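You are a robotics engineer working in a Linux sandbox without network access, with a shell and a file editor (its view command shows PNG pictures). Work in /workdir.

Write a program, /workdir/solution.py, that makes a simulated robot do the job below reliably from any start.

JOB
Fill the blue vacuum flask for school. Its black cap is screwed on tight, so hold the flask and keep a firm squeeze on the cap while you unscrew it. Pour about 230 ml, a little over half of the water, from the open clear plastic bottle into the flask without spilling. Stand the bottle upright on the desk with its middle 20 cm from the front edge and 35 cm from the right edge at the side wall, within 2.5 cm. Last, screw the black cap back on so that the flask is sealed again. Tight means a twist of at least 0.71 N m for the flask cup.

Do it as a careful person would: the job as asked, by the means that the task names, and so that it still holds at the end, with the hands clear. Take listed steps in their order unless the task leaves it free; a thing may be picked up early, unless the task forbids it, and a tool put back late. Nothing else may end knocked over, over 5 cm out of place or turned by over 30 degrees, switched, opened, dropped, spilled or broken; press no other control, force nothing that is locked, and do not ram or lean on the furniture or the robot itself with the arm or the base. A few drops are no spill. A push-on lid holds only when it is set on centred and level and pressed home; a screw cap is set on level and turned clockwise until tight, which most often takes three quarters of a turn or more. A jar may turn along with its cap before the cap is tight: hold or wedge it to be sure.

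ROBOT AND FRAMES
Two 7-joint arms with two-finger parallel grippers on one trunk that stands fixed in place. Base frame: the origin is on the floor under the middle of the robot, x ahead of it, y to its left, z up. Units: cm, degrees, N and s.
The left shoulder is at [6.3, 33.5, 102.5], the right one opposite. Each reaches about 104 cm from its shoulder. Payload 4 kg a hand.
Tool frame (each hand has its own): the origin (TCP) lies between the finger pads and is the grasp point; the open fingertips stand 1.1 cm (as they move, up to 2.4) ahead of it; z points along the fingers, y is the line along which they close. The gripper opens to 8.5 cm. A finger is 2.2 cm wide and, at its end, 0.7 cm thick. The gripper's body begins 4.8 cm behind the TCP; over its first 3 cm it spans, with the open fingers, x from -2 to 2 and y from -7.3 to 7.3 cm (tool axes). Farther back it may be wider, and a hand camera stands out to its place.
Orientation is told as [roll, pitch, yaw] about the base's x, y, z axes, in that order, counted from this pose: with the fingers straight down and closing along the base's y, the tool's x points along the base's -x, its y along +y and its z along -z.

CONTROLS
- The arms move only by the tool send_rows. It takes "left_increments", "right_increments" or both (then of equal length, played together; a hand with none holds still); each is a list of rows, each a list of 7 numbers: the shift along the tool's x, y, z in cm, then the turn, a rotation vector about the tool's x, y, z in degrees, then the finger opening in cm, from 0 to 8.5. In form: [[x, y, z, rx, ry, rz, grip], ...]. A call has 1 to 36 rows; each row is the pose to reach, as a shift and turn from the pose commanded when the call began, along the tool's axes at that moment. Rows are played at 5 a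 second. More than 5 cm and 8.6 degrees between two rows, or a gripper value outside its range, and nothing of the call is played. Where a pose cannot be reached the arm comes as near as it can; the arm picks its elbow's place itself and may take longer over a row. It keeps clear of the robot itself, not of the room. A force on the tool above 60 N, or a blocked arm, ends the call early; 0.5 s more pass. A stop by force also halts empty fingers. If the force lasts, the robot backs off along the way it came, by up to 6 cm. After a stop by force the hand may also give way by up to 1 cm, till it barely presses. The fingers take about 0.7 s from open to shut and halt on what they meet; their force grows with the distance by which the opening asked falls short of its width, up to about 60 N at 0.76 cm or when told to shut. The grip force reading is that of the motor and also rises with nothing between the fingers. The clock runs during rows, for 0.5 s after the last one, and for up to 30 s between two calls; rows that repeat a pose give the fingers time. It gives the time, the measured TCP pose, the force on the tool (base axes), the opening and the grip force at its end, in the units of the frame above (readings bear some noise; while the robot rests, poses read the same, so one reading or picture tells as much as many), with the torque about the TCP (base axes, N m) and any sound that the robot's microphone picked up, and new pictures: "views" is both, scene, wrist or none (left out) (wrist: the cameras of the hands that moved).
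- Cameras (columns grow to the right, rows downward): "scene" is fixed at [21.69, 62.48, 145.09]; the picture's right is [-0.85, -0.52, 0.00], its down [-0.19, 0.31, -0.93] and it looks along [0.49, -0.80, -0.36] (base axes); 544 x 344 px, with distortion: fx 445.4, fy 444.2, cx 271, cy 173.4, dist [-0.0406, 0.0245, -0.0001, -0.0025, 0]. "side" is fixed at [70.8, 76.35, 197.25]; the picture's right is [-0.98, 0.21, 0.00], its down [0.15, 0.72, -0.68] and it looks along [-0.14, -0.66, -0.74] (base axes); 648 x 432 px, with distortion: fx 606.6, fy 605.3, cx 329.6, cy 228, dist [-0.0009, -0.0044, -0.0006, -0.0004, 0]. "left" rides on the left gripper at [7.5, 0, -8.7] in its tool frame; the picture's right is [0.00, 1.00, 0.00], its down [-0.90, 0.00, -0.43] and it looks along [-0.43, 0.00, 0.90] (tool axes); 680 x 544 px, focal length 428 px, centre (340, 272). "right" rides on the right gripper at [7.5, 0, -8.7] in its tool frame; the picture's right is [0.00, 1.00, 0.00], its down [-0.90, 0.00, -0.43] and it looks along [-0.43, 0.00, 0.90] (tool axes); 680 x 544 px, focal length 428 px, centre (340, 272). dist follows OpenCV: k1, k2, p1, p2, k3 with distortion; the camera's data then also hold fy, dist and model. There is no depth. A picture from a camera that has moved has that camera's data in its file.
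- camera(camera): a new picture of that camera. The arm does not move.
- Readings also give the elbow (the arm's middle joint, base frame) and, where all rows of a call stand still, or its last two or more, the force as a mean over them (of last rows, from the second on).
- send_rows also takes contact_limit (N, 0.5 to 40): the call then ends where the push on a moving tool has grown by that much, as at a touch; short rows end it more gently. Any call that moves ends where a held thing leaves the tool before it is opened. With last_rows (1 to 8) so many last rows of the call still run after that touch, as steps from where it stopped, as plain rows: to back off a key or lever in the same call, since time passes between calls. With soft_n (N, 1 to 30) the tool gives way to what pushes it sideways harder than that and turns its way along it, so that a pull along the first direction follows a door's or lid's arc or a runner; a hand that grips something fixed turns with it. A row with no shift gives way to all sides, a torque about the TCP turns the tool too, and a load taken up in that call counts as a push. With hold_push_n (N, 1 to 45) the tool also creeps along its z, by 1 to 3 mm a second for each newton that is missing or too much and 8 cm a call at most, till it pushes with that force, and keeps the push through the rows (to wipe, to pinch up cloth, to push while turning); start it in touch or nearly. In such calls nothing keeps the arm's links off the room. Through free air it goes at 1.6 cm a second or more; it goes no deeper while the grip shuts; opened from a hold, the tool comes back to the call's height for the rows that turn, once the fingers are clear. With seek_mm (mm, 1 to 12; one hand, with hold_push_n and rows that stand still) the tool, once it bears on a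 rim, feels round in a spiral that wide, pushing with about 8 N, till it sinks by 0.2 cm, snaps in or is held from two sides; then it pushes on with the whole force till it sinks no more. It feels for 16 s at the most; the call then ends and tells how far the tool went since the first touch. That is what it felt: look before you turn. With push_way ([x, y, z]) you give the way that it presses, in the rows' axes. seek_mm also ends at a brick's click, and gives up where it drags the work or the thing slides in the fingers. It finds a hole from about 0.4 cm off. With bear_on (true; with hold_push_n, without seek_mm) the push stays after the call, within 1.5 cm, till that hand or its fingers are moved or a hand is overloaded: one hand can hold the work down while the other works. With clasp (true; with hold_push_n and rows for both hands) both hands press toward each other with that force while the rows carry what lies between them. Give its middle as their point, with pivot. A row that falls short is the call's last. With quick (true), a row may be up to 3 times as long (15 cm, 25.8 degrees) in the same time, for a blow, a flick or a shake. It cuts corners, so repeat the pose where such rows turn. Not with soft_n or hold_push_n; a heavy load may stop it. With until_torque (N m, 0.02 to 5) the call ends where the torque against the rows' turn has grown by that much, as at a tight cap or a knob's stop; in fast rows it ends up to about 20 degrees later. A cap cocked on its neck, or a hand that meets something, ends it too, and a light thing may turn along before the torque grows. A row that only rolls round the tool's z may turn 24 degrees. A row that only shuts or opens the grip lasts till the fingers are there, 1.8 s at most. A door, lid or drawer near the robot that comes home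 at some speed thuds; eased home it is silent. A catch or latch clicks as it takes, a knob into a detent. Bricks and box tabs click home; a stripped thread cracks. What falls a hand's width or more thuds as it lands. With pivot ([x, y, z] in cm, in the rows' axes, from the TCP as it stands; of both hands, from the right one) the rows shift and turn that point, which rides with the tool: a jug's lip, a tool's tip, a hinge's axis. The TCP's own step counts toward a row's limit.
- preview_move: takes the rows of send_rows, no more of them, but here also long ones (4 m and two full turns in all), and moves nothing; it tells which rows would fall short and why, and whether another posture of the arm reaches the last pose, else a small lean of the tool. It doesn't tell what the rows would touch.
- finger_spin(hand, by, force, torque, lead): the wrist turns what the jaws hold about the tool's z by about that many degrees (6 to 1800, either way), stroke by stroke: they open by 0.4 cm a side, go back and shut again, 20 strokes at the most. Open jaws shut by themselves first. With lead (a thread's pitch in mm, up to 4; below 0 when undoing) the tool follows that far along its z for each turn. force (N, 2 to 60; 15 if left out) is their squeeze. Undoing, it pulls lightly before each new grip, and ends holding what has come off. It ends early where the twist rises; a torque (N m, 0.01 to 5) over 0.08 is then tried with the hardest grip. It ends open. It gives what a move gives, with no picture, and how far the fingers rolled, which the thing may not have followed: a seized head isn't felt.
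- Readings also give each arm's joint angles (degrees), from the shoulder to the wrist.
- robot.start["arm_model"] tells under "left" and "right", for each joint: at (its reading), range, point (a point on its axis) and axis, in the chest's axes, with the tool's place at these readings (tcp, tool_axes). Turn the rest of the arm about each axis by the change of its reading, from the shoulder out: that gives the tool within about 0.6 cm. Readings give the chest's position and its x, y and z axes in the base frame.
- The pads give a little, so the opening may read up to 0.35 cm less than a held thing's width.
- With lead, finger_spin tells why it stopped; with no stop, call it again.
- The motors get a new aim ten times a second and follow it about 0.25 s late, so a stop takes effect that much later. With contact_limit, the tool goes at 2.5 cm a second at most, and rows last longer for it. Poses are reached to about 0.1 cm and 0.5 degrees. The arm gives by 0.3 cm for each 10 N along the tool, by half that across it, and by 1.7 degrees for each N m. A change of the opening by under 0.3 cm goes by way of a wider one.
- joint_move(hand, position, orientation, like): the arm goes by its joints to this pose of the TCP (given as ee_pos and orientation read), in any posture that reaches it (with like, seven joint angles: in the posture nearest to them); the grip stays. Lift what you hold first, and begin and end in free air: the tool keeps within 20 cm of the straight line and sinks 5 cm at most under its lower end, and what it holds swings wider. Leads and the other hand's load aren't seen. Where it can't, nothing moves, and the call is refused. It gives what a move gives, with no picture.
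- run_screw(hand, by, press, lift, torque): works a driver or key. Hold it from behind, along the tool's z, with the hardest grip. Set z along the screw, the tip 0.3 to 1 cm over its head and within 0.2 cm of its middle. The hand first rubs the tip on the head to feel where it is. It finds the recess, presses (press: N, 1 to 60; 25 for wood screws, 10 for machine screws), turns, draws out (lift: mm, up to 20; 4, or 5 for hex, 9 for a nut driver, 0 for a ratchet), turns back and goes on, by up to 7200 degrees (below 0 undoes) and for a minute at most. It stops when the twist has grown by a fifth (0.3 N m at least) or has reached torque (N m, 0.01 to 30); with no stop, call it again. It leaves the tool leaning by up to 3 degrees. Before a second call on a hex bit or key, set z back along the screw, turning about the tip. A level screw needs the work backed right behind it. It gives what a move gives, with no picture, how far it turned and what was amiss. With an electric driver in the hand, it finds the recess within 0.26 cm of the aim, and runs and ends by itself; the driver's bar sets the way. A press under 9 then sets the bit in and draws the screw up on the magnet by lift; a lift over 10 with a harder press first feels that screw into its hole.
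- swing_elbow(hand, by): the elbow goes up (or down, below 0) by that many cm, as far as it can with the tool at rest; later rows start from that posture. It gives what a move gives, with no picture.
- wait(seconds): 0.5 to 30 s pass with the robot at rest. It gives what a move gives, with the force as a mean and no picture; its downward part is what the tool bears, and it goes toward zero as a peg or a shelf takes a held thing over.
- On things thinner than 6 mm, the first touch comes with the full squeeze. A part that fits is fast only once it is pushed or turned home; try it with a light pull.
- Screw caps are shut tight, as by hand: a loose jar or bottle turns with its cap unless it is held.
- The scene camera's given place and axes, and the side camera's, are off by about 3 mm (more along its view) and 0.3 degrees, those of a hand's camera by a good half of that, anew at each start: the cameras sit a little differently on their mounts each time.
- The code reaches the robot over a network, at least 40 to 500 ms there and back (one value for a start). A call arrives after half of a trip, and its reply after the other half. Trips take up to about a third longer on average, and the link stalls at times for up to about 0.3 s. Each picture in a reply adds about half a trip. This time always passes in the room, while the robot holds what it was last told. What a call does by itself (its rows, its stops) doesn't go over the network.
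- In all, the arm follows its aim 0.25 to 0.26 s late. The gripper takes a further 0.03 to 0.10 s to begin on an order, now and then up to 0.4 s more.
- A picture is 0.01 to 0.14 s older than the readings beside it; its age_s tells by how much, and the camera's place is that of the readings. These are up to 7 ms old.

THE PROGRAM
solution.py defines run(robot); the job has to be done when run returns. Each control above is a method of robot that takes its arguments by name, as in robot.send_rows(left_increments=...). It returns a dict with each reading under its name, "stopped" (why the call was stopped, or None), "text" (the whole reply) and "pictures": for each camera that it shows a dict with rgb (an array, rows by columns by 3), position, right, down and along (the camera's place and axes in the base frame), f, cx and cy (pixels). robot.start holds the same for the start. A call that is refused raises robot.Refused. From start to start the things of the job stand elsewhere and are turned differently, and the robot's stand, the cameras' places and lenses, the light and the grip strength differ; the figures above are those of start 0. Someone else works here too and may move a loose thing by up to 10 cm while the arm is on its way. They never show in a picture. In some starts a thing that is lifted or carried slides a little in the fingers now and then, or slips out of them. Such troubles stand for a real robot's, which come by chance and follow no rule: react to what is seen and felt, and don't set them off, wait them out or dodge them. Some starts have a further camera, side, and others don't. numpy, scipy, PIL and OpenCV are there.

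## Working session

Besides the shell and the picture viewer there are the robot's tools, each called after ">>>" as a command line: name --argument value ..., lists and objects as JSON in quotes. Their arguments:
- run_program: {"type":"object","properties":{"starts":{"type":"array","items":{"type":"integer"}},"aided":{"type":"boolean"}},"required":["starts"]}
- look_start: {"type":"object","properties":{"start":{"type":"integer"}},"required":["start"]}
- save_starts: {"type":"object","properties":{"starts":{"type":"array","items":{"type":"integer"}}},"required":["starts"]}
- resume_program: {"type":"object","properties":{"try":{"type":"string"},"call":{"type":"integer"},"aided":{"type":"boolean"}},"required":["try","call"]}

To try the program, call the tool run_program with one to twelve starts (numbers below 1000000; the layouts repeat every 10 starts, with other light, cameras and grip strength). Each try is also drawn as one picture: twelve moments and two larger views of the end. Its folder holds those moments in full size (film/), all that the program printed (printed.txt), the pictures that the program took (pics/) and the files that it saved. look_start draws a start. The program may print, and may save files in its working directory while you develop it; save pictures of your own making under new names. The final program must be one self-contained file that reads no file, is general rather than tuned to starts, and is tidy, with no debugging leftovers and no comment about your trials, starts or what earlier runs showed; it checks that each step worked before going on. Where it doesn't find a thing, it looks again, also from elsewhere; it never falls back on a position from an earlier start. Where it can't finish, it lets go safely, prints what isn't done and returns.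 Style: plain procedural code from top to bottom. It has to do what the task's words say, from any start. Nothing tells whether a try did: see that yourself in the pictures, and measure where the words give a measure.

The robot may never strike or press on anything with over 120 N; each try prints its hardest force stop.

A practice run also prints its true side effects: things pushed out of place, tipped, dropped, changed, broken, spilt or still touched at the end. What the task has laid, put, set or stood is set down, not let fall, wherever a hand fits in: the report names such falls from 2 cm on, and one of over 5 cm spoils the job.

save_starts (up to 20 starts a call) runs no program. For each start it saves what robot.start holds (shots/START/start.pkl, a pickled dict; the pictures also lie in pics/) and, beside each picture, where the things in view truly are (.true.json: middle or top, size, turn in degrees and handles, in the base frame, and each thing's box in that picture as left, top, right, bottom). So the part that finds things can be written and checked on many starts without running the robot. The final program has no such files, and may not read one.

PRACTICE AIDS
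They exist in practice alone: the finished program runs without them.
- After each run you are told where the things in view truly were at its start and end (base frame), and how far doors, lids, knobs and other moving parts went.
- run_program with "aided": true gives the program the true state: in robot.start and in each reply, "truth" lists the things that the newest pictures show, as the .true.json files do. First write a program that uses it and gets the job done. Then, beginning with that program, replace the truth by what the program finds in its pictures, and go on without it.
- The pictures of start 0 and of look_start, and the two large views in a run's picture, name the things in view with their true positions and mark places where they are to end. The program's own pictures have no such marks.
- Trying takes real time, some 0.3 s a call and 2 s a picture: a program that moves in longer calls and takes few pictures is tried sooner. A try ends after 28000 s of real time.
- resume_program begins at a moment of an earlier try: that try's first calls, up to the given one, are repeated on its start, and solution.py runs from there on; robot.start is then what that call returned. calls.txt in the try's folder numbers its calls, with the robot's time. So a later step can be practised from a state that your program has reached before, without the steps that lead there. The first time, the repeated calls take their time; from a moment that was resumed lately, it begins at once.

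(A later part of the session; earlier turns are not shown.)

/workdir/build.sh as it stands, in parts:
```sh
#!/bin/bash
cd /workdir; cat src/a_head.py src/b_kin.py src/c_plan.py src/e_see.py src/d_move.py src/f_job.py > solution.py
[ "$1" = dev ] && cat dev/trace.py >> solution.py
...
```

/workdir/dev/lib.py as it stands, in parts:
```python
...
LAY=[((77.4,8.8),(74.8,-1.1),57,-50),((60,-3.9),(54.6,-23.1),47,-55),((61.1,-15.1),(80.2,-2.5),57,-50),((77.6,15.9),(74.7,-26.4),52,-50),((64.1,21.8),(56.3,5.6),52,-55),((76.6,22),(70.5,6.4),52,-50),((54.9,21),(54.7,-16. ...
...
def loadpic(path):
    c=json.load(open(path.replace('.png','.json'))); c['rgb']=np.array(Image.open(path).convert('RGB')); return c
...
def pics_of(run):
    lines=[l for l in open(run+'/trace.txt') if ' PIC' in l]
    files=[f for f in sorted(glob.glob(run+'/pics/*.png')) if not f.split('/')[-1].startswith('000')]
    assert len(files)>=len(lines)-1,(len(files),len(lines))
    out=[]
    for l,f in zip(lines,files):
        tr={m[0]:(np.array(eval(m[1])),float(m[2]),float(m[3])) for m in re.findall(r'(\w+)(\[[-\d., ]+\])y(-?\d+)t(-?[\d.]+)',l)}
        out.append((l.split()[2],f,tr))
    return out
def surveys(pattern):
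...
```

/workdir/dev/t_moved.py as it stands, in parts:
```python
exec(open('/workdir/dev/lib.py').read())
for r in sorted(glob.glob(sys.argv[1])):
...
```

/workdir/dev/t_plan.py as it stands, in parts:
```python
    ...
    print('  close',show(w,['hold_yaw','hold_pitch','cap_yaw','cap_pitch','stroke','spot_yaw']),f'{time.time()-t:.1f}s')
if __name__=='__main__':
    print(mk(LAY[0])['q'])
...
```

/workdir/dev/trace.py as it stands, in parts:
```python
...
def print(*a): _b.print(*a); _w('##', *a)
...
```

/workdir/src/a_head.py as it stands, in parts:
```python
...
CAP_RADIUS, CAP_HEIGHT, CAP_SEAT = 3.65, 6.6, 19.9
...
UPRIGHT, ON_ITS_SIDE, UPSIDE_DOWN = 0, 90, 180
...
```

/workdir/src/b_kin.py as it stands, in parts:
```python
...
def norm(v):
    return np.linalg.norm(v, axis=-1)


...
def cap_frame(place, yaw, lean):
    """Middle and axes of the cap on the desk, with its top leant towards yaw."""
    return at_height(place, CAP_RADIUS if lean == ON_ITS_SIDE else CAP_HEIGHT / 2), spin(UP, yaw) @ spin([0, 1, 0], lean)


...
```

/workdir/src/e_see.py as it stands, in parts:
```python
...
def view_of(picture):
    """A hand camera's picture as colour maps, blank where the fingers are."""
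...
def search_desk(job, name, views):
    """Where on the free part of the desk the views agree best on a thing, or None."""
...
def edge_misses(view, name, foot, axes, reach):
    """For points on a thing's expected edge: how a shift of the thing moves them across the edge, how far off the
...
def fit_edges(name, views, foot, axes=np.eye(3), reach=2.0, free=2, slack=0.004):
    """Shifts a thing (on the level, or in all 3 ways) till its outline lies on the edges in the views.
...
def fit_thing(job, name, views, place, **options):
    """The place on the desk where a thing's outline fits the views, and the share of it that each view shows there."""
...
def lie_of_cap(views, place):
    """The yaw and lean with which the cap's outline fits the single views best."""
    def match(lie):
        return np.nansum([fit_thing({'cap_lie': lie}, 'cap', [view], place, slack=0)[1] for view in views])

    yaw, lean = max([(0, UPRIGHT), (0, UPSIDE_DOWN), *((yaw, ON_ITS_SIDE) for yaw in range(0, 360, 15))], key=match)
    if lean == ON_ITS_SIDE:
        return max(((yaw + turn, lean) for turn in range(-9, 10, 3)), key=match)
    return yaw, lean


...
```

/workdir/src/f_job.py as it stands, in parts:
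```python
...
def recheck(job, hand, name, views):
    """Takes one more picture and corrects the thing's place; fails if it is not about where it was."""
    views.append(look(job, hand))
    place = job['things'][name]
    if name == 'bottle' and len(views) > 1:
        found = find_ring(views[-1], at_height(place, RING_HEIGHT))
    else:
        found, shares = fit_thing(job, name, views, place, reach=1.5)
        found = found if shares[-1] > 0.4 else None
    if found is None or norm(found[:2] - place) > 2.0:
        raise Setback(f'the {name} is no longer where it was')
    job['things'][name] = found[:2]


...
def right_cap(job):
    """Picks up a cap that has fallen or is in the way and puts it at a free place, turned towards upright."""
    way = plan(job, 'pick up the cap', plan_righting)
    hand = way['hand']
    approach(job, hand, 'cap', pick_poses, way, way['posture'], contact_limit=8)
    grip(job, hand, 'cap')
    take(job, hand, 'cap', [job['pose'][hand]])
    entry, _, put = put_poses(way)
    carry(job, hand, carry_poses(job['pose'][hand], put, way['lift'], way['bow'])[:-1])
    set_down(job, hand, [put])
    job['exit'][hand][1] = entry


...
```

```bash
cd /workdir; for r in $(ls -d runs/* | tail -2); do echo $r; grep "SURVEY\|PLAN\|grip<right\|##\|heard" $r/trace.txt | sed "s/\[[0-9. ,-]*\] {'mug.*'cap'/cap/; s/pick_//g; s/back=[0-9.]* //g; s/rise=[0-9.]* //g; s/.*grip<right_cap.*g=/g=/; s/pick up the cap//" | cut -c1-170; done
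```

```text
runs/023_start100
   SURVEY False (0, 0) cap: [75.67, 27.45]}
   PLAN  20s cost=124.8 yaw=-13.6 pitch=46.0 tilt=0.0 twist=111.6 tip=90.0 put_tilt=4.1 put_put_lift=-1.6 bow=0.4 spot=[65.4 16.7] hand=left
g=7.31/52
   SURVEY False (282, 90) cap: [64.7, 15.92]}
   PLAN  14s cost=52.3 yaw=462 pitch=52.1 tilt=-21.5 twist=128.5 tip=90.0 put_tilt=-0.0 put_put_lift=-2.1 bow=10.7 spot=[65.2 21.7] hand=right
g=7.47/52
   SURVEY False (0, 180) cap: [65.21, 21.61]}
   PLAN  28s cost=122.8 yaw=36.3 pitch=39.1 tilt=0.0 twist=31.8 tip=90.0 put_tilt=-8.7 put_put_lift=1.5 bow=7.7 spot=[65.  17.9] hand=left
g=7.29/53
   SURVEY False (63, 90) cap: [64.38, 18.23]}
   PLAN  12s cost=24.8 yaw=63 pitch=110.9 tilt=6.8 twist=-5.4 tip=-90.0 put_tilt=-0.0 put_put_lift=-2.0 bow=10.4 spot=[66.9 17.1] hand=left
g=7.44/52
   SURVEY False (0, 180) cap: [66.58, 17.5]}
   PLAN  23s cost=121.5 yaw=-75.6 pitch=30.9 tilt=0.0 twist=154.2 tip=90.0 put_tilt=-17.5 put_put_lift=-1.1 bow=-3.8 spot=[68.7 23.1] hand=left
g=7.38/52
   SURVEY False (258, 90) cap: [68.73, 22.83]}
   PLAN  19s cost=45.7 yaw=258 pitch=125.0 tilt=19.4 twist=141.5 tip=-90.0 put_tilt=0.0 put_put_lift=15.2 bow=-2.7 spot=[65.  25.7] hand=left
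g=7.36/52
   SURVEY False (0, 0) cap: [64.85, 25.71]}
   PLAN  23s cost=111.5 yaw=52.4 pitch=19.8 tilt=0.0 twist=14.1 tip=90.0 put_tilt=-17.7 put_put_lift=3.4 bow=0.9 spot=[76.6 24.9] hand=left
g=7.18/53
   SURVEY False (66, 90) cap: [75.38, 24.75]}
   PLAN  11s cost=34.1 yaw=66 pitch=122.2 tilt=-18.5 twist=-33.5 tip=-90.0 put_tilt=-0.0 put_put_lift=6.3 bow=1.4 spot=[75.6 25.4] hand=left
g=7.36/52
   SURVEY False (0, 0) cap: [75.43, 25.48]}
   PLAN  28s cost=128.5 yaw=-153.6 pitch=134.2 tilt=0.0 twist=63.0 tip=-90.0 put_tilt=10.3 put_put_lift=6.0 bow=-8.4 spot=[71.2 20. ] hand=left
g=7.32/52
   SURVEY False (90, 90) cap: [70.86, 19.55]}
   PLAN  5s cost=17.9 yaw=270 pitch=40.7 tilt=3.8 twist=-61.7 tip=90.0 put_tilt=0.0 put_put_lift=-1.9 bow=5.0 spot=[70.2 24.8] hand=left
g=7.37/51
   SURVEY False (0, 0) cap: [69.96, 24.88]}
   PLAN  24s cost=121.8 yaw=29.7 pitch=44.2 tilt=0.0 twist=51.7 tip=90.0 put_tilt=-23.7 put_put_lift=0.8 bow=4.0 spot=[67.5 16.6] hand=left
g=7.34/52
   SURVEY False (81, 90) cap: [66.95, 16.36]}
   PLAN  12s cost=16.5 yaw=261 pitch=49.1 tilt=1.7 twist=-45.3 tip=90.0 put_tilt=-0.0 put_put_lift=-0.1 bow=-3.2 spot=[70.3 29. ] hand=left
g=7.24/53
   SURVEY False (0, 0) cap: [70.05, 28.94]}
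## The job is done.
runs/024_start104
   SURVEY False (0, 0) cap: [70.92, -0.45]}
   PLAN  25s cost=128.8 yaw=85.8 pitch=36.9 tilt=0.0 twist=-167.8 tip=90.0 put_tilt=22.9 put_put_lift=-0.9 bow=-4.2 spot=[75.  -2.9] hand=right
g=7.3/50
   SURVEY False (96, 90) cap: [74.23, -2.18]}
   PLAN  37s cost=98.3 yaw=276 pitch=106.1 tilt=9.1 twist=36.4 tip=-0.0 put_tilt=15.6 put_put_lift=0.3 bow=10.6 spot=[70.2 -0.5] hand=right
g=7.39/50
   SURVEY False (315, 90) cap: [70.83, -0.18]}
   PLAN  11s cost=29.8 yaw=315 pitch=107.6 tilt=20.0 twist=81.6 tip=-90.0 put_tilt=-0.0 put_put_lift=-3.0 bow=-8.7 spot=[73.9 -1.2] hand=right
g=7.19/51
   SURVEY False (0, 0) cap: [73.71, -1.18]}
   PLAN  27s cost=107.0 yaw=48.3 pitch=27.3 tilt=0.0 twist=-110.8 tip=90.0 put_tilt=17.4 put_put_lift=-0.9 bow=-4.6 spot=[72.1 -4.1] hand=right
g=7.33/50
   SURVEY False (297, 90) cap: [73.44, -2.62]}
   PLAN  33s cost=36.6 yaw=297 pitch=118.6 tilt=19.4 twist=158.5 tip=-90.0 put_tilt=0.0 put_put_lift=-1.7 bow=0.6 spot=[72.1  2.3] hand=right
## Setback: the cap is no longer where it was.
   SURVEY False (294, 90) cap: [73.44, -2.62]}
   PLAN  13s cost=46.8 yaw=294 pitch=117.4 tilt=13.2 twist=143.9 tip=-90.0 put_tilt=0.0 put_put_lift=-1.4 bow=5.3 spot=[74.8  7.4] hand=right
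g=7.44/50
   SURVEY False (0, 0) cap: [74.54, 7.36]}
   PLAN  23s cost=125.5 yaw=69.2 pitch=33.3 tilt=0.0 twist=-140.1 tip=90.0 put_tilt=17.1 put_put_lift=10.4 bow=-4.1 spot=[66.  -4.1] hand=right
g=7.3/50
   SURVEY False (288, 90) cap: [65.78, -3.57]}
   PLAN  16s cost=40.6 yaw=288 pitch=139.5 tilt=22.5 twist=102.7 tip=-90.0 put_tilt=-0.0 put_put_lift=4.7 bow=8.4 spot=[74.9  0.5] hand=right
g=7.37/51
   SURVEY False (0, 0) cap: [74.69, 0.55]}
   PLAN  25s cost=151.2 yaw=59.9 pitch=51.0 tilt=0.0 twist=-198.4 tip=90.0 put_tilt=-0.2 put_put_lift=2.0 bow=-9.8 spot=[75.3 -1.6] hand=right
g=7.37/50
   SURVEY False (222, 90) cap: [75.46, -1.25]}
   PLAN  18s cost=31.7 yaw=402 pitch=45.9 tilt=22.6 twist=-124.5 tip=90.0 put_tilt=0.0 put_put_lift=-1.0 bow=1.5 spot=[65.1 -2.8] hand=right
g=7.33/50
   SURVEY False (0, 0) cap: [64.87, -2.61]}
## The job is done.
```

```bash
cd /workdir && grep -B4 "Setback" runs/024_start104/trace.txt | cut -c1-220; cat > dev/t_lie2.py <<'EOF'
exec(open('/workdir/dev/lib.py').read())
def groups(run):
    lines=[l for l in open(run+'/trace.txt') if ' PIC' in l]
    files=[f for f in sorted(glob.glob(run+'/pics/*.png')) if not f.split('/')[-1].startswith('000')][-len(lines):]
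    k=0; cur=[]
    for l in open(run+'/trace.txt'):
        if ' PIC' in l:
            if 'survey' in l: cur.append(files[k])
            k+=1
        elif 'SURVEY' in l:
            lie=eval(re.search(r'\(.*?\)',l).group()); yield cur[-5:],lie,np.array(eval(l[l.index('{'):])['cap']); cur=[]
def gauss(views,place,lie,sig=0.1):
    middle,axes=cap_frame(place,*lie); out=[]
    for v in views:
        f,_=fit_edges('cap',[v],middle-axes[:,2]*CAP_HEIGHT/2,axes)
        _,m,c=edge_misses(v,'cap',f,axes,0.5); out.append(np.mean(c*np.exp(-(m/sig)**2)) if len(m)>20 else np.nan)
    return np.array(out)
if __name__=='__main__':
  for run in sys.argv[1:]:
    for files,lie,place in groups(run):
        if lie[1]!=90: continue
        views=[view_of(loadpic(f)) for f in files]; o=f'{run[5:]} {files[0][-12:]} {lie} {place}'
        for flip in (0,180):
            Y=[lie[0]+flip+d for d in range(-12,13,3)]
            A=[np.nansum([fit_thing({'cap_lie':(y,90)},'cap',[v],place,slack=0)[1] for v in views]) for y in Y]; k=np.argmax(A)
            o+=f' | {Y[k]%360} box {A[k]:.2f} gauss {np.nansum(gauss(views,place,(Y[k],90))):.2f}'
        print(o,flush=True)
EOF
export OMP_NUM_THREADS=1 OPENBLAS_NUM_THREADS=1; python -W ignore dev/t_lie2.py runs/023_start100 runs/024_start104 runs/022_start119
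```

```text
   PLAN pick up the cap 33s cost=36.6 pick_yaw=297 pick_pitch=118.6 pick_tilt=19.4 pick_back=17.2 pick_rise=16.5 twist=158.5 tip=-90.0 put_tilt=0.0 put_back=7.7 put_rise=27.9 lift=-1.7 bow=0.6 spot=[72.1  2.3] hand=right
[116] 910s approach<right_cap<do_step R t=573.9 p=[55.81, -8.59, 107.02] F=[-0.2, 0.1, 0.1] T=[-0.02, 0.03, 0.0] g=8.53/0 q=[ 43.  35.  62.  79. -64.  92. -38.] like=[ 45.  37.  66.  79. -66.  95. -38.]
[117] 912s recheck<approach<right_cap R PIC flask[64.4, 21.8, 90.6]y46t0 bottle[56.3, 5.6, 88.6]y119t0 cup[73.8, -2.8, 81.7]y-153t90
   fit cap [71.94, 0.33, 81.65] -> [71.94, 0.33, 81.65] [nan]
## Setback: the cap is no longer where it was.
023_start100 104_left.png (282, 90) [64.7  15.92] | 282 box 2.98 gauss 2.54 | 99 box 4.04 gauss 3.48
023_start100 162_left.png (63, 90) [64.38 18.23] | 63 box 2.91 gauss 2.54 | 246 box 3.87 gauss 3.44
023_start100 220_left.png (258, 90) [68.73 22.83] | 258 box 4.13 gauss 3.40 | 75 box 3.01 gauss 2.55
023_start100 275_left.png (66, 90) [75.38 24.75] | 66 box 3.97 gauss 3.25 | 252 box 2.99 gauss 2.57
023_start100 330_left.png (90, 90) [70.86 19.55] | 90 box 3.92 gauss 3.26 | 273 box 2.89 gauss 2.47
023_start100 385_left.png (81, 90) [66.95 16.36] | 81 box 3.96 gauss 3.25 | 264 box 2.87 gauss 2.31
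024_start104 109_left.png (96, 90) [74.23 -2.18] | 96 box 2.83 gauss 2.32 | 276 box 3.47 gauss 2.97
024_start104 139_left.png (315, 90) [70.83 -0.18] | 315 box 3.99 gauss 3.18 | 132 box 3.11 gauss 2.63
024_start104 196_left.png (297, 90) [73.44 -2.62] | 297 box 3.74 gauss 3.19 | 114 box 3.13 gauss 2.62
024_start104 213_left.png (294, 90) [73.44 -2.62] | 297 box 3.64 gauss 3.18 | 114 box 3.08 gauss 2.64
024_start104 269_left.png (288, 90) [65.78 -3.57] | 288 box 3.80 gauss 3.24 | 105 box 3.10 gauss 2.63
024_start104 324_left.png (222, 90) [75.46 -1.25] | 222 box 3.32 gauss 2.73 | 39 box 2.64 gauss 2.22
022_start119 163_left.png (267, 90) [62.19  9.67] | 267 box 3.97 gauss 3.44 | 84 box 2.92 gauss 2.47
022_start119 190_left.png (165, 90) [59.01  4.02] | 165 box 3.79 gauss 3.19 | 339 box 2.68 gauss 2.29
```

```bash
cd /workdir && python - <<'EOF'
def sub(path, old, new):
    s=open(path).read(); assert s.count(old)==1,(path,old,s.count(old)); open(path,'w').write(s.replace(old,new))
sub('src/e_see.py','''    yaw, lean = max([(0, UPRIGHT), (0, UPSIDE_DOWN), *((yaw, ON_ITS_SIDE) for yaw in range(0, 360, 15))], key=match)
    if lean == ON_ITS_SIDE:
        return max(((yaw + turn, lean) for turn in range(-9, 10, 3)), key=match)
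    return yaw, lean
''','''    rough, _ = max(((yaw, ON_ITS_SIDE) for yaw in range(0, 180, 12)), key=match)
    lying = [(rough + end + turn, ON_ITS_SIDE) for end in (0, 180) for turn in range(-12, 13, 3)]
    return max([(0, UPRIGHT), (0, UPSIDE_DOWN), *lying], key=match)
''')
sub('src/f_job.py',"        found = found if shares[-1] > 0.4 else None\n","        found = None if shares[-1] < 0.4 else found\n")
EOF
cat > dev/t_lie3.py <<'EOF'
__name__='x'; exec(open('/workdir/dev/t_lie2.py').read())
for run in sys.argv[1:]:
    o=run[5:]
    for files,lie,place in groups(run):
        o+=f' {lie}>{lie_of_cap([view_of(loadpic(f)) for f in files],place+0.4)}'.replace(', ',',')
    print(o,flush=True)
EOF
cat > dev/t_watch.py <<'EOF'
exec(open('/workdir/dev/lib.py').read())
for s,files,tr in surveys('runs/018*'):
    L=LAY[s%10]; job={'corner':np.array(L[2:4],float),'desk_axes':np.eye(2),'things':{}}; o=str(s)
    if 'cup' not in tr or tr['cup'][0][2]>90: continue
    for f in files[:2]:
        v=view_of(loadpic(f)); p=search_desk(job,'flask',[v,v])
        if p is None: o+=' none'; continue
        p,sh=fit_thing(job,'flask',[v],p); o+=f' {norm(p-L[0]):.1f}/{sh[0]:.2f}'
    print(o,end=' | ')
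EOF
export OMP_NUM_THREADS=1 OPENBLAS_NUM_THREADS=1; (python -W ignore dev/t_lie3.py runs/023_start100 runs/022_start119 > /tmp/r1.txt &); python -W ignore dev/t_lie3.py runs/024_start104; python -W ignore dev/t_watch.py; sleep 45; echo; cat /tmp/r1.txt; ./build.sh dev
```

```text
024_start104 (0,0)>(0,0) (96,90)>(276,90) (315,90)>(315,90) (0,0)>(0,0) (297,90)>(297,90) (294,90)>(297,90) (0,0)>(0,0) (288,90)>(288,90) (0,0)>(0,0) (222,90)>(222,90) (0,0)>(0,0)
100 0.2/1.00 0.3/0.76 | 100 0.2/1.00 0.3/0.99 | 101 0.1/1.00 0.1/1.00 | 101 0.1/1.00 0.1/0.99 | 102 0.1/1.00 0.2/0.95 | 102 0.1/1.00 0.1/0.95 | 103 0.6/0.99 0.3/1.00 | 103 0.6/0.99 0.3/1.00 | 104 0.2/0.79 3.5/0.29 | 104 0.2/0.78 0.2/0.99 | 105 0.2/0.95 0.4/0.78 | 105 0.3/0.95 0.5/0.98 | 106 0.1/0.76 0.0/0.98 | 106 0.1/0.77 5.9/0.19 | 107 0.4/0.83 none | 107 0.4/0.83 none | 108 0.3/0.95 0.4/0.98 | 108 0.3/0.95 0.4/0.98 | 109 0.2/0.93 0.9/1.00 | 109 0.2/0.93 0.9/1.00 | 116 0.4/0.75 0.1/1.00 | 116 0.3/0.73 5.9/0.20 | 119 0.6/0.96 0.4/1.00 | 
023_start100 (0,0)>(0,0) (282,90)>(99,90) (0,180)>(0,180) (63,90)>(246,90) (0,180)>(0,180) (258,90)>(258,90) (0,0)>(0,0) (66,90)>(66,90) (0,0)>(0,0) (90,90)>(90,90) (0,0)>(0,0) (81,90)>(81,90) (0,0)>(0,0)
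022_start119 (0,180)>(0,180) (267,90)>(267,90) (165,90)>(165,90)
1331 solution.py
```

>>> run_program --starts '[102,106,119,11,300,303,304,305,307,308,309,311]' --aided true

```text
start 102: the program ran to its end; ended at 454 s after 161 calls; force stops 0; side effects: none; picture: runs/025_start102/film.png
truly, at the start (base frame, cm): vacuum flask middle [61.1, -15.1, 90.6], turned -99.0 degrees; water bottle middle [80.2, -2.5, 88.6], turned -173.0 degrees; desk front strip top [70.5, 19.0, 78.0], turned -90.0 degrees; light switch rocker middle [21.3, -48.6, 129.3], turned to 7.0 degrees (shut -7.0, open 7.0); second light switch rocker middle [18.6, -48.6, 129.3], turned to 7.0 degrees (shut -7.0, open 7.0); flask cup middle [61.1, -15.1, 101.2], turned -99.0 degrees
truly, at the end (base frame, cm): vacuum flask middle [61.4, -14.9, 90.6], turned -100.0 degrees; water bottle middle [76.8, -15.5, 88.6], turned 124.0 degrees; desk front strip top [70.5, 19.0, 78.0], turned -90.0 degrees; light switch rocker middle [21.3, -48.6, 129.3], turned to 7.0 degrees (shut -7.0, open 7.0); second light switch rocker middle [18.6, -48.6, 129.3], turned to 7.0 degrees (shut -7.0, open 7.0); flask cup middle [61.4, -14.9, 101.2], turned -86.0 degrees
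truly, parts that move: light switch rocker turns from -7 (shut) to 7 (open) degrees: 7 at the start, 7 to 7 on the way, 7 at the end; second light switch rocker turns from -7 (shut) to 7 (open) degrees: 7 at the start, 7 to 7 on the way, 7 at the end; top drawer unit drawer slides from 0 (shut) to 445 (open) mm: 0 at the start, 0 to 0 on the way, 0 at the end; backpack zip pull turns from 0 (shut) to 175 (open) degrees: 24.9 at the start, 24.9 to 24.9 on the way, 24.9 at the end; document case lid turns from 0 (shut) to 175 (open) degrees: -0 at the start, -0 to -0 on the way, -0 at the end; dark brown magazine cover turns from 0 (shut) to 180 (open) degrees: -0 at the start, -0 to -0 on the way, -0 at the end; white basketball magazine cover turns from 0 (shut) to 180 (open) degrees: -0 at the start, -0 to -0 on the way, -0 at the end; navy magazine cover turns from 0 (shut) to 180 (open) degrees: -0 at the start, -0 to -0 on the way, -0 at the end
The cap is off after 367 degrees.
219 ml are in the flask.
The cap is tight after 354 degrees, with 0.96 N m.
The job is done.
real 1722

start 106: the program ran to its end; ended at 449 s after 171 calls; force stops 0; side effects: none; picture: runs/025_start106/film.png
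truly, at the start (base frame, cm): vacuum flask middle [54.9, 21.0, 90.6], turned 104.0 degrees; water bottle middle [54.7, -16.7, 88.6], turned 155.0 degrees; desk front strip top [60.5, 19.0, 78.0], turned -90.0 degrees; flask cup middle [54.9, 21.0, 101.2], turned 104.0 degrees
truly, at the end (base frame, cm): vacuum flask middle [54.8, 21.0, 90.6], turned 103.0 degrees; water bottle middle [67.6, -15.7, 88.6], turned 173.0 degrees; desk front strip top [60.5, 19.0, 78.0], turned -90.0 degrees; flask cup middle [54.8, 21.0, 101.2], turned -156.0 degrees; light switch rocker middle [11.4, -48.6, 129.3], turned to 7.0 degrees (shut -7.0, open 7.0); second light switch rocker middle [8.7, -48.6, 129.3], turned to 7.0 degrees (shut -7.0, open 7.0)
truly, parts that move: light switch rocker turns from -7 (shut) to 7 (open) degrees: 7 at the start, 7 to 7 on the way, 7 at the end; second light switch rocker turns from -7 (shut) to 7 (open) degrees: 7 at the start, 7 to 7 on the way, 7 at the end; backpack zip pull turns from 0 (shut) to 175 (open) degrees: 24.9 at the start, 24.9 to 24.9 on the way, 24.9 at the end; green exercise book cover turns from 0 (shut) to 180 (open) degrees: -0 at the start, -0 to -0 on the way, -0 at the end; document case lid turns from 0 (shut) to 175 (open) degrees: -0 at the start, -0 to -0 on the way, -0 at the end; top drawer unit drawer slides from 0 (shut) to 445 (open) mm: 0 at the start, 0 to 0 on the way, 0 at the end; dark brown magazine cover turns from 0 (shut) to 180 (open) degrees: -0 at the start, -0 to -0 on the way, -0 at the end; white basketball magazine cover turns from 0 (shut) to 180 (open) degrees: -0 at the start, -0 to -0 on the way, -0 at the end
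The cap is off after 448 degrees.
236 ml are in the flask.
The cap is tight after 356 degrees, with 1.03 N m.
The job is done.
real 1813

start 119: the program ran to its end; ended at 407 s after 165 calls; force stops 0; side effects: none; picture: runs/025_start119/film.png
truly, at the start (base frame, cm): vacuum flask middle [71.8, 26.0, 90.6], turned 25.0 degrees; water bottle middle [61.2, -5.2, 88.6], turned -121.0 degrees; desk front strip top [60.5, 19.0, 78.0], turned -90.0 degrees
truly, at the end (base frame, cm): vacuum flask middle [71.6, 26.0, 90.6], turned 23.0 degrees; water bottle middle [67.1, -14.7, 88.6], turned -154.0 degrees; desk front strip top [60.5, 19.0, 78.0], turned -90.0 degrees; flask cup middle [71.6, 26.0, 101.2], turned -46.0 degrees
truly, parts that move: backpack zip pull turns from 0 (shut) to 175 (open) degrees: 24.9 at the start, 24.9 to 24.9 on the way, 24.9 at the end; document case lid turns from 0 (shut) to 175 (open) degrees: -0 at the start, -0 to -0 on the way, -0 at the end; green exercise book cover turns from 0 (shut) to 180 (open) degrees: -0 at the start, -0 to -0 on the way, -0 at the end; top drawer unit drawer slides from 0 (shut) to 445 (open) mm: 0 at the start, 0 to 0 on the way, 0 at the end; dark brown magazine cover turns from 0 (shut) to 180 (open) degrees: -0 at the start, -0 to -0 on the way, -0 at the end; white basketball magazine cover turns from 0 (shut) to 180 (open) degrees: -0 at the start, -0 to -0 on the way, -0 at the end; navy magazine cover turns from 0 (shut) to 180 (open) degrees: -0 at the start, -0 to -0 on the way, -0 at the end; thick reading book cover turns from 0 (shut) to 180 (open) degrees: -0 at the start, -0 to -0 on the way, -0 at the end
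The cap is off after 367 degrees.
220 ml are in the flask.
The cap is tight after 444 degrees, with 1.07 N m.
The job is done.
real 1550

start 11: the program ran to its end; ended at 502 s after 199 calls; force stops 0; side effects: none; picture: runs/025_start11/film.png
truly, at the start (base frame, cm): vacuum flask middle [60.0, -3.9, 90.6], turned -22.0 degrees; water bottle middle [54.6, -23.1, 88.6], turned -8.0 degrees; desk front strip top [60.5, 14.0, 78.0], turned -90.0 degrees; light switch rocker middle [11.3, -53.6, 129.3], turned to 7.0 degrees (shut -7.0, open 7.0); flask cup middle [60.0, -3.9, 101.2], turned -22.0 degrees; second light switch rocker middle [8.6, -53.6, 129.3], turned to 7.0 degrees (shut -7.0, open 7.0)
truly, at the end (base frame, cm): vacuum flask middle [60.1, -3.8, 90.6], turned -28.0 degrees; water bottle middle [67.3, -20.2, 88.6], turned 24.0 degrees; desk front strip top [60.5, 14.0, 78.0], turned -90.0 degrees; light switch rocker middle [11.3, -53.6, 129.3], turned to 7.0 degrees (shut -7.0, open 7.0); second light switch rocker middle [8.6, -53.6, 129.3], turned to 7.0 degrees (shut -7.0, open 7.0); flask cup middle [60.1, -3.8, 101.2], turned -12.0 degrees
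truly, parts that move: light switch rocker turns from -7 (shut) to 7 (open) degrees: 7 at the start, 7 to 7 on the way, 7 at the end; second light switch rocker turns from -7 (shut) to 7 (open) degrees: 7 at the start, 7 to 7 on the way, 7 at the end; backpack zip pull turns from 0 (shut) to 175 (open) degrees: 24.9 at the start, 24.9 to 24.9 on the way, 24.9 at the end; document case lid turns from 0 (shut) to 175 (open) degrees: -0 at the start, -0 to -0 on the way, -0 at the end; top drawer unit drawer slides from 0 (shut) to 445 (open) mm: 0 at the start, 0 to 0 on the way, 0 at the end; dark brown magazine cover turns from 0 (shut) to 180 (open) degrees: -0 at the start, -0 to -0 on the way, -0 at the end; white basketball magazine cover turns from 0 (shut) to 180 (open) degrees: -0 at the start, -0 to -0 on the way, -0 at the end; navy magazine cover turns from 0 (shut) to 180 (open) degrees: -0 at the start, -0 to -0 on the way, -0 at the end
The cap is off after 409 degrees.
Setback: the left hand was stopped: stopped in row 7 (left hand): the held thing left the tool; the commanded pose is now the measured one.
234 ml are in the flask.
The cap is tight after 363 degrees, with 0.99 N m.
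The job is done.
real 1788

start 300: the program ran to its end; ended at 465 s after 173 calls; force stops 0; side effects: none; picture: runs/025_start300/film.png
truly, at the start (base frame, cm): vacuum flask middle [77.4, 8.8, 90.6], turned 146.0 degrees; water bottle middle [74.8, -1.1, 88.6], turned -179.0 degrees; desk front strip top [70.5, 19.0, 78.0], turned -90.0 degrees
truly, at the end (base frame, cm): vacuum flask middle [77.5, 9.2, 90.6], turned 148.0 degrees; water bottle middle [76.9, -14.8, 88.6], turned 165.0 degrees; desk front strip top [70.5, 19.0, 78.0], turned -90.0 degrees
truly, parts that move: backpack zip pull turns from 0 (shut) to 175 (open) degrees: 24.9 at the start, 24.9 to 24.9 on the way, 24.9 at the end; document case lid turns from 0 (shut) to 175 (open) degrees: -0 at the start, -0 to -0 on the way, -0 at the end; top drawer unit drawer slides from 0 (shut) to 445 (open) mm: 0 at the start, 0 to 0 on the way, 0 at the end; dark brown magazine cover turns from 0 (shut) to 180 (open) degrees: -0 at the start, -0 to -0 on the way, -0 at the end; white basketball magazine cover turns from 0 (shut) to 180 (open) degrees: -0 at the start, -0 to -0 on the way, -0 at the end; navy magazine cover turns from 0 (shut) to 180 (open) degrees: -0 at the start, -0 to -0 on the way, -0 at the end; thick reading book cover turns from 0 (shut) to 180 (open) degrees: -0 at the start, -0 to -0 on the way, -0 at the end; magazine with the red title cover turns from 0 (shut) to 180 (open) degrees: -0 at the start, -0 to -0 on the way, -0 at the end
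The cap is off after 389 degrees.
236 ml are in the flask.
The cap is tight after 353 degrees, with 1.05 N m.
The job is done.
real 1864

start 303: the program ran to its end; ended at 411 s after 171 calls; force stops 0; side effects: none; picture: runs/025_start303/film.png
truly, at the start (base frame, cm): vacuum flask middle [77.6, 15.9, 90.6], turned 110.0 degrees; water bottle middle [74.7, -26.4, 88.6], turned 44.0 degrees; desk front strip top [65.5, 19.0, 78.0], turned -90.0 degrees
truly, at the end (base frame, cm): vacuum flask middle [77.6, 15.7, 90.6], turned 107.0 degrees; water bottle middle [72.3, -15.3, 88.6], turned 40.0 degrees; desk front strip top [65.5, 19.0, 78.0], turned -90.0 degrees; light switch rocker middle [16.3, -48.6, 129.3], turned to 7.0 degrees (shut -7.0, open 7.0); second light switch rocker middle [13.6, -48.6, 129.3], turned to 7.0 degrees (shut -7.0, open 7.0)
truly, parts that move: backpack zip pull turns from 0 (shut) to 175 (open) degrees: 24.9 at the start, 24.9 to 24.9 on the way, 24.9 at the end; document case lid turns from 0 (shut) to 175 (open) degrees: -0 at the start, -0 to -0 on the way, -0 at the end; top drawer unit drawer slides from 0 (shut) to 445 (open) mm: 0 at the start, 0 to 0 on the way, 0 at the end; dark brown magazine cover turns from 0 (shut) to 180 (open) degrees: -0 at the start, -0 to -0 on the way, -0 at the end; white basketball magazine cover turns from 0 (shut) to 180 (open) degrees: -0 at the start, -0 to -0 on the way, -0 at the end; navy magazine cover turns from 0 (shut) to 180 (open) degrees: -0 at the start, -0 to -0 on the way, -0 at the end; thick reading book cover turns from 0 (shut) to 180 (open) degrees: -0 at the start, -0 to -0 on the way, -0 at the end; magazine with the red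 title cover turns from 0 (shut) to 180 (open) degrees: -0 at the start, -0 to -0 on the way, -0 at the end
The cap is off after 372 degrees.
235 ml are in the flask.
The cap is tight after 357 degrees, with 1.01 N m.
The job is done.
real 1675

start 304: the program ran to its end; ended at 411 s after 165 calls; force stops 0; side effects: none; picture: runs/025_start304/film.png
truly, at the start (base frame, cm): vacuum flask middle [64.1, 21.8, 90.6], turned 46.0 degrees; water bottle middle [56.3, 5.6, 88.6], turned 119.0 degrees; desk front strip top [65.5, 14.0, 78.0], turned -90.0 degrees; flask cup middle [64.1, 21.8, 101.2], turned 46.0 degrees
truly, at the end (base frame, cm): vacuum flask middle [64.2, 21.7, 90.6], turned 43.0 degrees; water bottle middle [71.7, -20.3, 88.6], turned 91.0 degrees; desk front strip top [65.5, 14.0, 78.0], turned -90.0 degrees; light switch rocker middle [16.3, -53.6, 129.3], turned to 7.0 degrees (shut -7.0, open 7.0); flask cup middle [64.2, 21.7, 101.2], turned 168.0 degrees; second light switch rocker middle [13.6, -53.6, 129.3], turned to 7.0 degrees (shut -7.0, open 7.0)
truly, parts that move: light switch rocker turns from -7 (shut) to 7 (open) degrees: 7 at the start, 7 to 7 on the way, 7 at the end; second light switch rocker turns from -7 (shut) to 7 (open) degrees: 7 at the start, 7 to 7 on the way, 7 at the end; backpack zip pull turns from 0 (shut) to 175 (open) degrees: 24.9 at the start, 24.9 to 24.9 on the way, 24.9 at the end; document case lid turns from 0 (shut) to 175 (open) degrees: -0 at the start, -0 to -0 on the way, -0 at the end; green exercise book cover turns from 0 (shut) to 180 (open) degrees: -0 at the start, -0 to -0 on the way, -0 at the end; top drawer unit drawer slides from 0 (shut) to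 445 (open) mm: 0 at the start, 0 to 0 on the way, 0 at the end; dark brown magazine cover turns from 0 (shut) to 180 (open) degrees: -0 at the start, -0 to -0 on the way, -0 at the end; white basketball magazine cover turns from 0 (shut) to 180 (open) degrees: -0 at the start, -0 to -0 on the way, -0 at the end
The cap is off after 378 degrees.
213 ml are in the flask.
The cap is tight after 354 degrees, with 1.11 N m.
The job is done.
real 1542

start 305: the program ran to its end; ended at 457 s after 198 calls; force stops 0; side effects: none; picture: runs/025_start305/film.png
truly, at the start (base frame, cm): vacuum flask middle [76.6, 22.0, 90.6], turned -154.0 degrees; water bottle middle [70.5, 6.4, 88.6], turned 62.0 degrees; desk front strip top [65.5, 19.0, 78.0], turned -90.0 degrees; second light switch rocker middle [13.6, -48.6, 129.3], turned to 7.0 degrees (shut -7.0, open 7.0)
truly, at the end (base frame, cm): vacuum flask middle [76.3, 22.1, 90.6], turned -140.0 degrees; water bottle middle [71.8, -15.2, 88.6], turned 49.0 degrees; desk front strip top [65.5, 19.0, 78.0], turned -90.0 degrees; light switch rocker middle [16.3, -48.6, 129.3], turned to 7.0 degrees (shut -7.0, open 7.0); second light switch rocker middle [13.6, -48.6, 129.3], turned to 7.0 degrees (shut -7.0, open 7.0); flask cup middle [76.3, 22.1, 101.2], turned -130.0 degrees
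truly, parts that move: second light switch rocker turns from -7 (shut) to 7 (open) degrees: 7 at the start, 7 to 7 on the way, 7 at the end; backpack zip pull turns from 0 (shut) to 175 (open) degrees: 24.9 at the start, 24.9 to 24.9 on the way, 24.9 at the end; document case lid turns from 0 (shut) to 175 (open) degrees: -0 at the start, -0 to -0 on the way, -0 at the end; green exercise book cover turns from 0 (shut) to 180 (open) degrees: -0 at the start, -0 to -0 on the way, -0 at the end; top drawer unit drawer slides from 0 (shut) to 445 (open) mm: 0 at the start, 0 to 0 on the way, 0 at the end; dark brown magazine cover turns from 0 (shut) to 180 (open) degrees: -0 at the start, -0 to -0 on the way, -0 at the end; white basketball magazine cover turns from 0 (shut) to 180 (open) degrees: -0 at the start, -0 to -0 on the way, -0 at the end; navy magazine cover turns from 0 (shut) to 180 (open) degrees: -0 at the start, -0 to -0 on the way, -0 at the end
The cap is off after 399 degrees.
Setback: the flask is no longer where it was.
237 ml are in the flask.
The cap is tight after 355 degrees, with 1.07 N m.
The job is done.
real 1743

start 307: the program ran to its end; ended at 440 s after 180 calls; force stops 0; side effects: none; picture: runs/025_start307/film.png
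truly, at the start (base frame, cm): vacuum flask middle [62.7, 41.0, 90.6], turned 47.0 degrees; water bottle middle [74.3, 21.8, 88.6], turned 114.0 degrees; desk front strip top [65.5, 19.0, 78.0], turned -90.0 degrees; lid middle [61.0, -25.0, 78.6], turned -90.0 degrees
truly, at the end (base frame, cm): vacuum flask middle [62.7, 41.0, 90.6], turned 46.0 degrees; water bottle middle [72.1, -15.5, 88.6], turned 75.0 degrees; desk front strip top [65.5, 19.0, 78.0], turned -90.0 degrees; light switch rocker middle [16.4, -48.6, 129.3], turned to 7.0 degrees (shut -7.0, open 7.0); second light switch rocker middle [13.7, -48.6, 129.3], turned to 7.0 degrees (shut -7.0, open 7.0); flask cup middle [62.7, 41.0, 101.2], turned 119.0 degrees
truly, parts that move: backpack zip pull turns from 0 (shut) to 175 (open) degrees: 24.9 at the start, 24.9 to 24.9 on the way, 24.9 at the end; green exercise book cover turns from 0 (shut) to 180 (open) degrees: -0 at the start, -0 to -0 on the way, -0 at the end; document case lid turns from 0 (shut) to 175 (open) degrees: -0 at the start, -0 to -0 on the way, -0 at the end; dark brown magazine cover turns from 0 (shut) to 180 (open) degrees: -0 at the start, -0 to -0 on the way, -0 at the end; white basketball magazine cover turns from 0 (shut) to 180 (open) degrees: -0 at the start, -0 to -0 on the way, -0 at the end; top drawer unit drawer slides from 0 (shut) to 445 (open) mm: 0 at the start, 0 to 0 on the way, 0 at the end; navy magazine cover turns from 0 (shut) to 180 (open) degrees: -0 at the start, -0 to -0 on the way, -0 at the end; thick reading book cover turns from 0 (shut) to 180 (open) degrees: -0 at the start, -0 to -0 on the way, -0 at the end
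The cap is off after 399 degrees.
230 ml are in the flask.
The cap is tight after 352 degrees, with 0.98 N m.
The job is done.
real 1664

start 308: the program ran to its end; ended at 438 s after 165 calls; force stops 0; side effects: none; picture: runs/025_start308/film.png
truly, at the start (base frame, cm): vacuum flask middle [71.3, 16.0, 90.6], turned -122.0 degrees; water bottle middle [63.5, -16.7, 88.6], turned 144.0 degrees; desk front strip top [65.5, 19.0, 78.0], turned -90.0 degrees; light switch rocker middle [16.3, -48.6, 129.3], turned to 7.0 degrees (shut -7.0, open 7.0); second light switch rocker middle [13.6, -48.6, 129.3], turned to 7.0 degrees (shut -7.0, open 7.0); flask cup middle [71.3, 16.0, 101.2], turned -122.0 degrees
truly, at the end (base frame, cm): vacuum flask middle [71.4, 15.9, 90.6], turned -123.0 degrees; water bottle middle [72.3, -15.3, 88.6], turned 163.0 degrees; desk front strip top [65.5, 19.0, 78.0], turned -90.0 degrees; light switch rocker middle [16.3, -48.6, 129.3], turned to 7.0 degrees (shut -7.0, open 7.0); flask cup middle [71.4, 15.9, 101.2], turned -56.0 degrees
truly, parts that move: light switch rocker turns from -7 (shut) to 7 (open) degrees: 7 at the start, 7 to 7 on the way, 7 at the end; second light switch rocker turns from -7 (shut) to 7 (open) degrees: 7 at the start, 7 to 7 on the way, 7 at the end; backpack zip pull turns from 0 (shut) to 175 (open) degrees: 24.9 at the start, 24.9 to 24.9 on the way, 24.9 at the end; document case lid turns from 0 (shut) to 175 (open) degrees: -0 at the start, -0 to -0 on the way, -0 at the end; top drawer unit drawer slides from 0 (shut) to 445 (open) mm: 0 at the start, 0 to 0 on the way, 0 at the end; dark brown magazine cover turns from 0 (shut) to 180 (open) degrees: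 -0 at the start, -0 to -0 on the way, -0 at the end; white basketball magazine cover turns from 0 (shut) to 180 (open) degrees: -0 at the start, -0 to -0 on the way, -0 at the end; navy magazine cover turns from 0 (shut) to 180 (open) degrees: -0 at the start, -0 to -0 on the way, -0 at the end
The cap is off after 371 degrees.
229 ml are in the flask.
The cap is tight after 354 degrees, with 1.04 N m.
The job is done.
real 1737

start 309: the program ran to its end; ended at 388 s after 161 calls; force stops 0; side effects: none; picture: runs/025_start309/film.png
truly, at the start (base frame, cm): vacuum flask middle [71.8, 26.0, 90.6], turned 25.0 degrees; water bottle middle [61.2, -5.2, 88.6], turned -121.0 degrees; desk front strip top [60.5, 19.0, 78.0], turned -90.0 degrees
truly, at the end (base frame, cm): vacuum flask middle [71.9, 25.9, 90.6], turned 23.0 degrees; water bottle middle [67.1, -15.2, 88.6], turned -139.0 degrees; desk front strip top [60.5, 19.0, 78.0], turned -90.0 degrees; light switch rocker middle [11.3, -48.6, 129.3], turned to 7.0 degrees (shut -7.0, open 7.0); second light switch rocker middle [8.6, -48.6, 129.3], turned to 7.0 degrees (shut -7.0, open 7.0); flask cup middle [71.9, 25.9, 101.2], turned 84.0 degrees
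truly, parts that move: second light switch rocker turns from -7 (shut) to 7 (open) degrees: 7 at the start, 7 to 7 on the way, 7 at the end; backpack zip pull turns from 0 (shut) to 175 (open) degrees: 24.9 at the start, 24.9 to 24.9 on the way, 24.9 at the end; document case lid turns from 0 (shut) to 175 (open) degrees: -0 at the start, -0 to -0 on the way, -0 at the end; top drawer unit drawer slides from 0 (shut) to 445 (open) mm: 0 at the start, 0 to 0 on the way, 0 at the end; dark brown magazine cover turns from 0 (shut) to 180 (open) degrees: -0 at the start, -0 to -0 on the way, -0 at the end; white basketball magazine cover turns from 0 (shut) to 180 (open) degrees: -0 at the start, -0 to -0 on the way, -0 at the end; navy magazine cover turns from 0 (shut) to 180 (open) degrees: -0 at the start, -0 to -0 on the way, -0 at the end; thick reading book cover turns from 0 (shut) to 180 (open) degrees: -0 at the start, -0 to -0 on the way, -0 at the end
The cap is off after 426 degrees.
220 ml are in the flask.
The cap is tight after 353 degrees, with 1.05 N m.
The job is done.
real 1502

start 311: the program ran to its end; ended at 424 s after 171 calls; force stops 0; side effects: none; picture: runs/025_start311/film.png
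truly, at the start (base frame, cm): vacuum flask middle [60.0, -3.9, 90.6], turned -22.0 degrees; water bottle middle [54.6, -23.1, 88.6], turned -8.0 degrees; desk front strip top [60.5, 14.0, 78.0], turned -90.0 degrees; flask cup middle [60.0, -3.9, 101.2], turned -22.0 degrees; light switch rocker middle [11.3, -53.6, 129.3], turned to 7.0 degrees (shut -7.0, open 7.0); second light switch rocker middle [8.6, -53.6, 129.3], turned to 7.0 degrees (shut -7.0, open 7.0)
truly, at the end (base frame, cm): vacuum flask middle [59.8, -4.9, 90.6], turned -29.0 degrees; water bottle middle [67.3, -20.6, 88.6], turned 24.0 degrees; desk front strip top [60.5, 14.0, 78.0], turned -90.0 degrees; light switch rocker middle [11.3, -53.6, 129.3], turned to 7.0 degrees (shut -7.0, open 7.0); flask cup middle [59.8, -4.9, 101.2], turned 6.0 degrees; second light switch rocker middle [8.6, -53.6, 129.3], turned to 7.0 degrees (shut -7.0, open 7.0)
truly, parts that move: light switch rocker turns from -7 (shut) to 7 (open) degrees: 7 at the start, 7 to 7 on the way, 7 at the end; second light switch rocker turns from -7 (shut) to 7 (open) degrees: 7 at the start, 7 to 7 on the way, 7 at the end; backpack zip pull turns from 0 (shut) to 175 (open) degrees: 24.9 at the start, 24.9 to 24.9 on the way, 24.9 at the end; document case lid turns from 0 (shut) to 175 (open) degrees: -0 at the start, -0 to -0 on the way, -0 at the end; top drawer unit drawer slides from 0 (shut) to 445 (open) mm: 0 at the start, 0 to 0 on the way, 0 at the end; dark brown magazine cover turns from 0 (shut) to 180 (open) degrees: -0 at the start, -0 to -0 on the way, -0 at the end; white basketball magazine cover turns from 0 (shut) to 180 (open) degrees: -0 at the start, -0 to -0 on the way, -0 at the end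; navy magazine cover turns from 0 (shut) to 180 (open) degrees: -0 at the start, -0 to -0 on the way, -0 at the end
The cap is off after 366 degrees.
231 ml are in the flask.
The cap is tight after 353 degrees, with 1.06 N m.
The job is done.
real 1647
```

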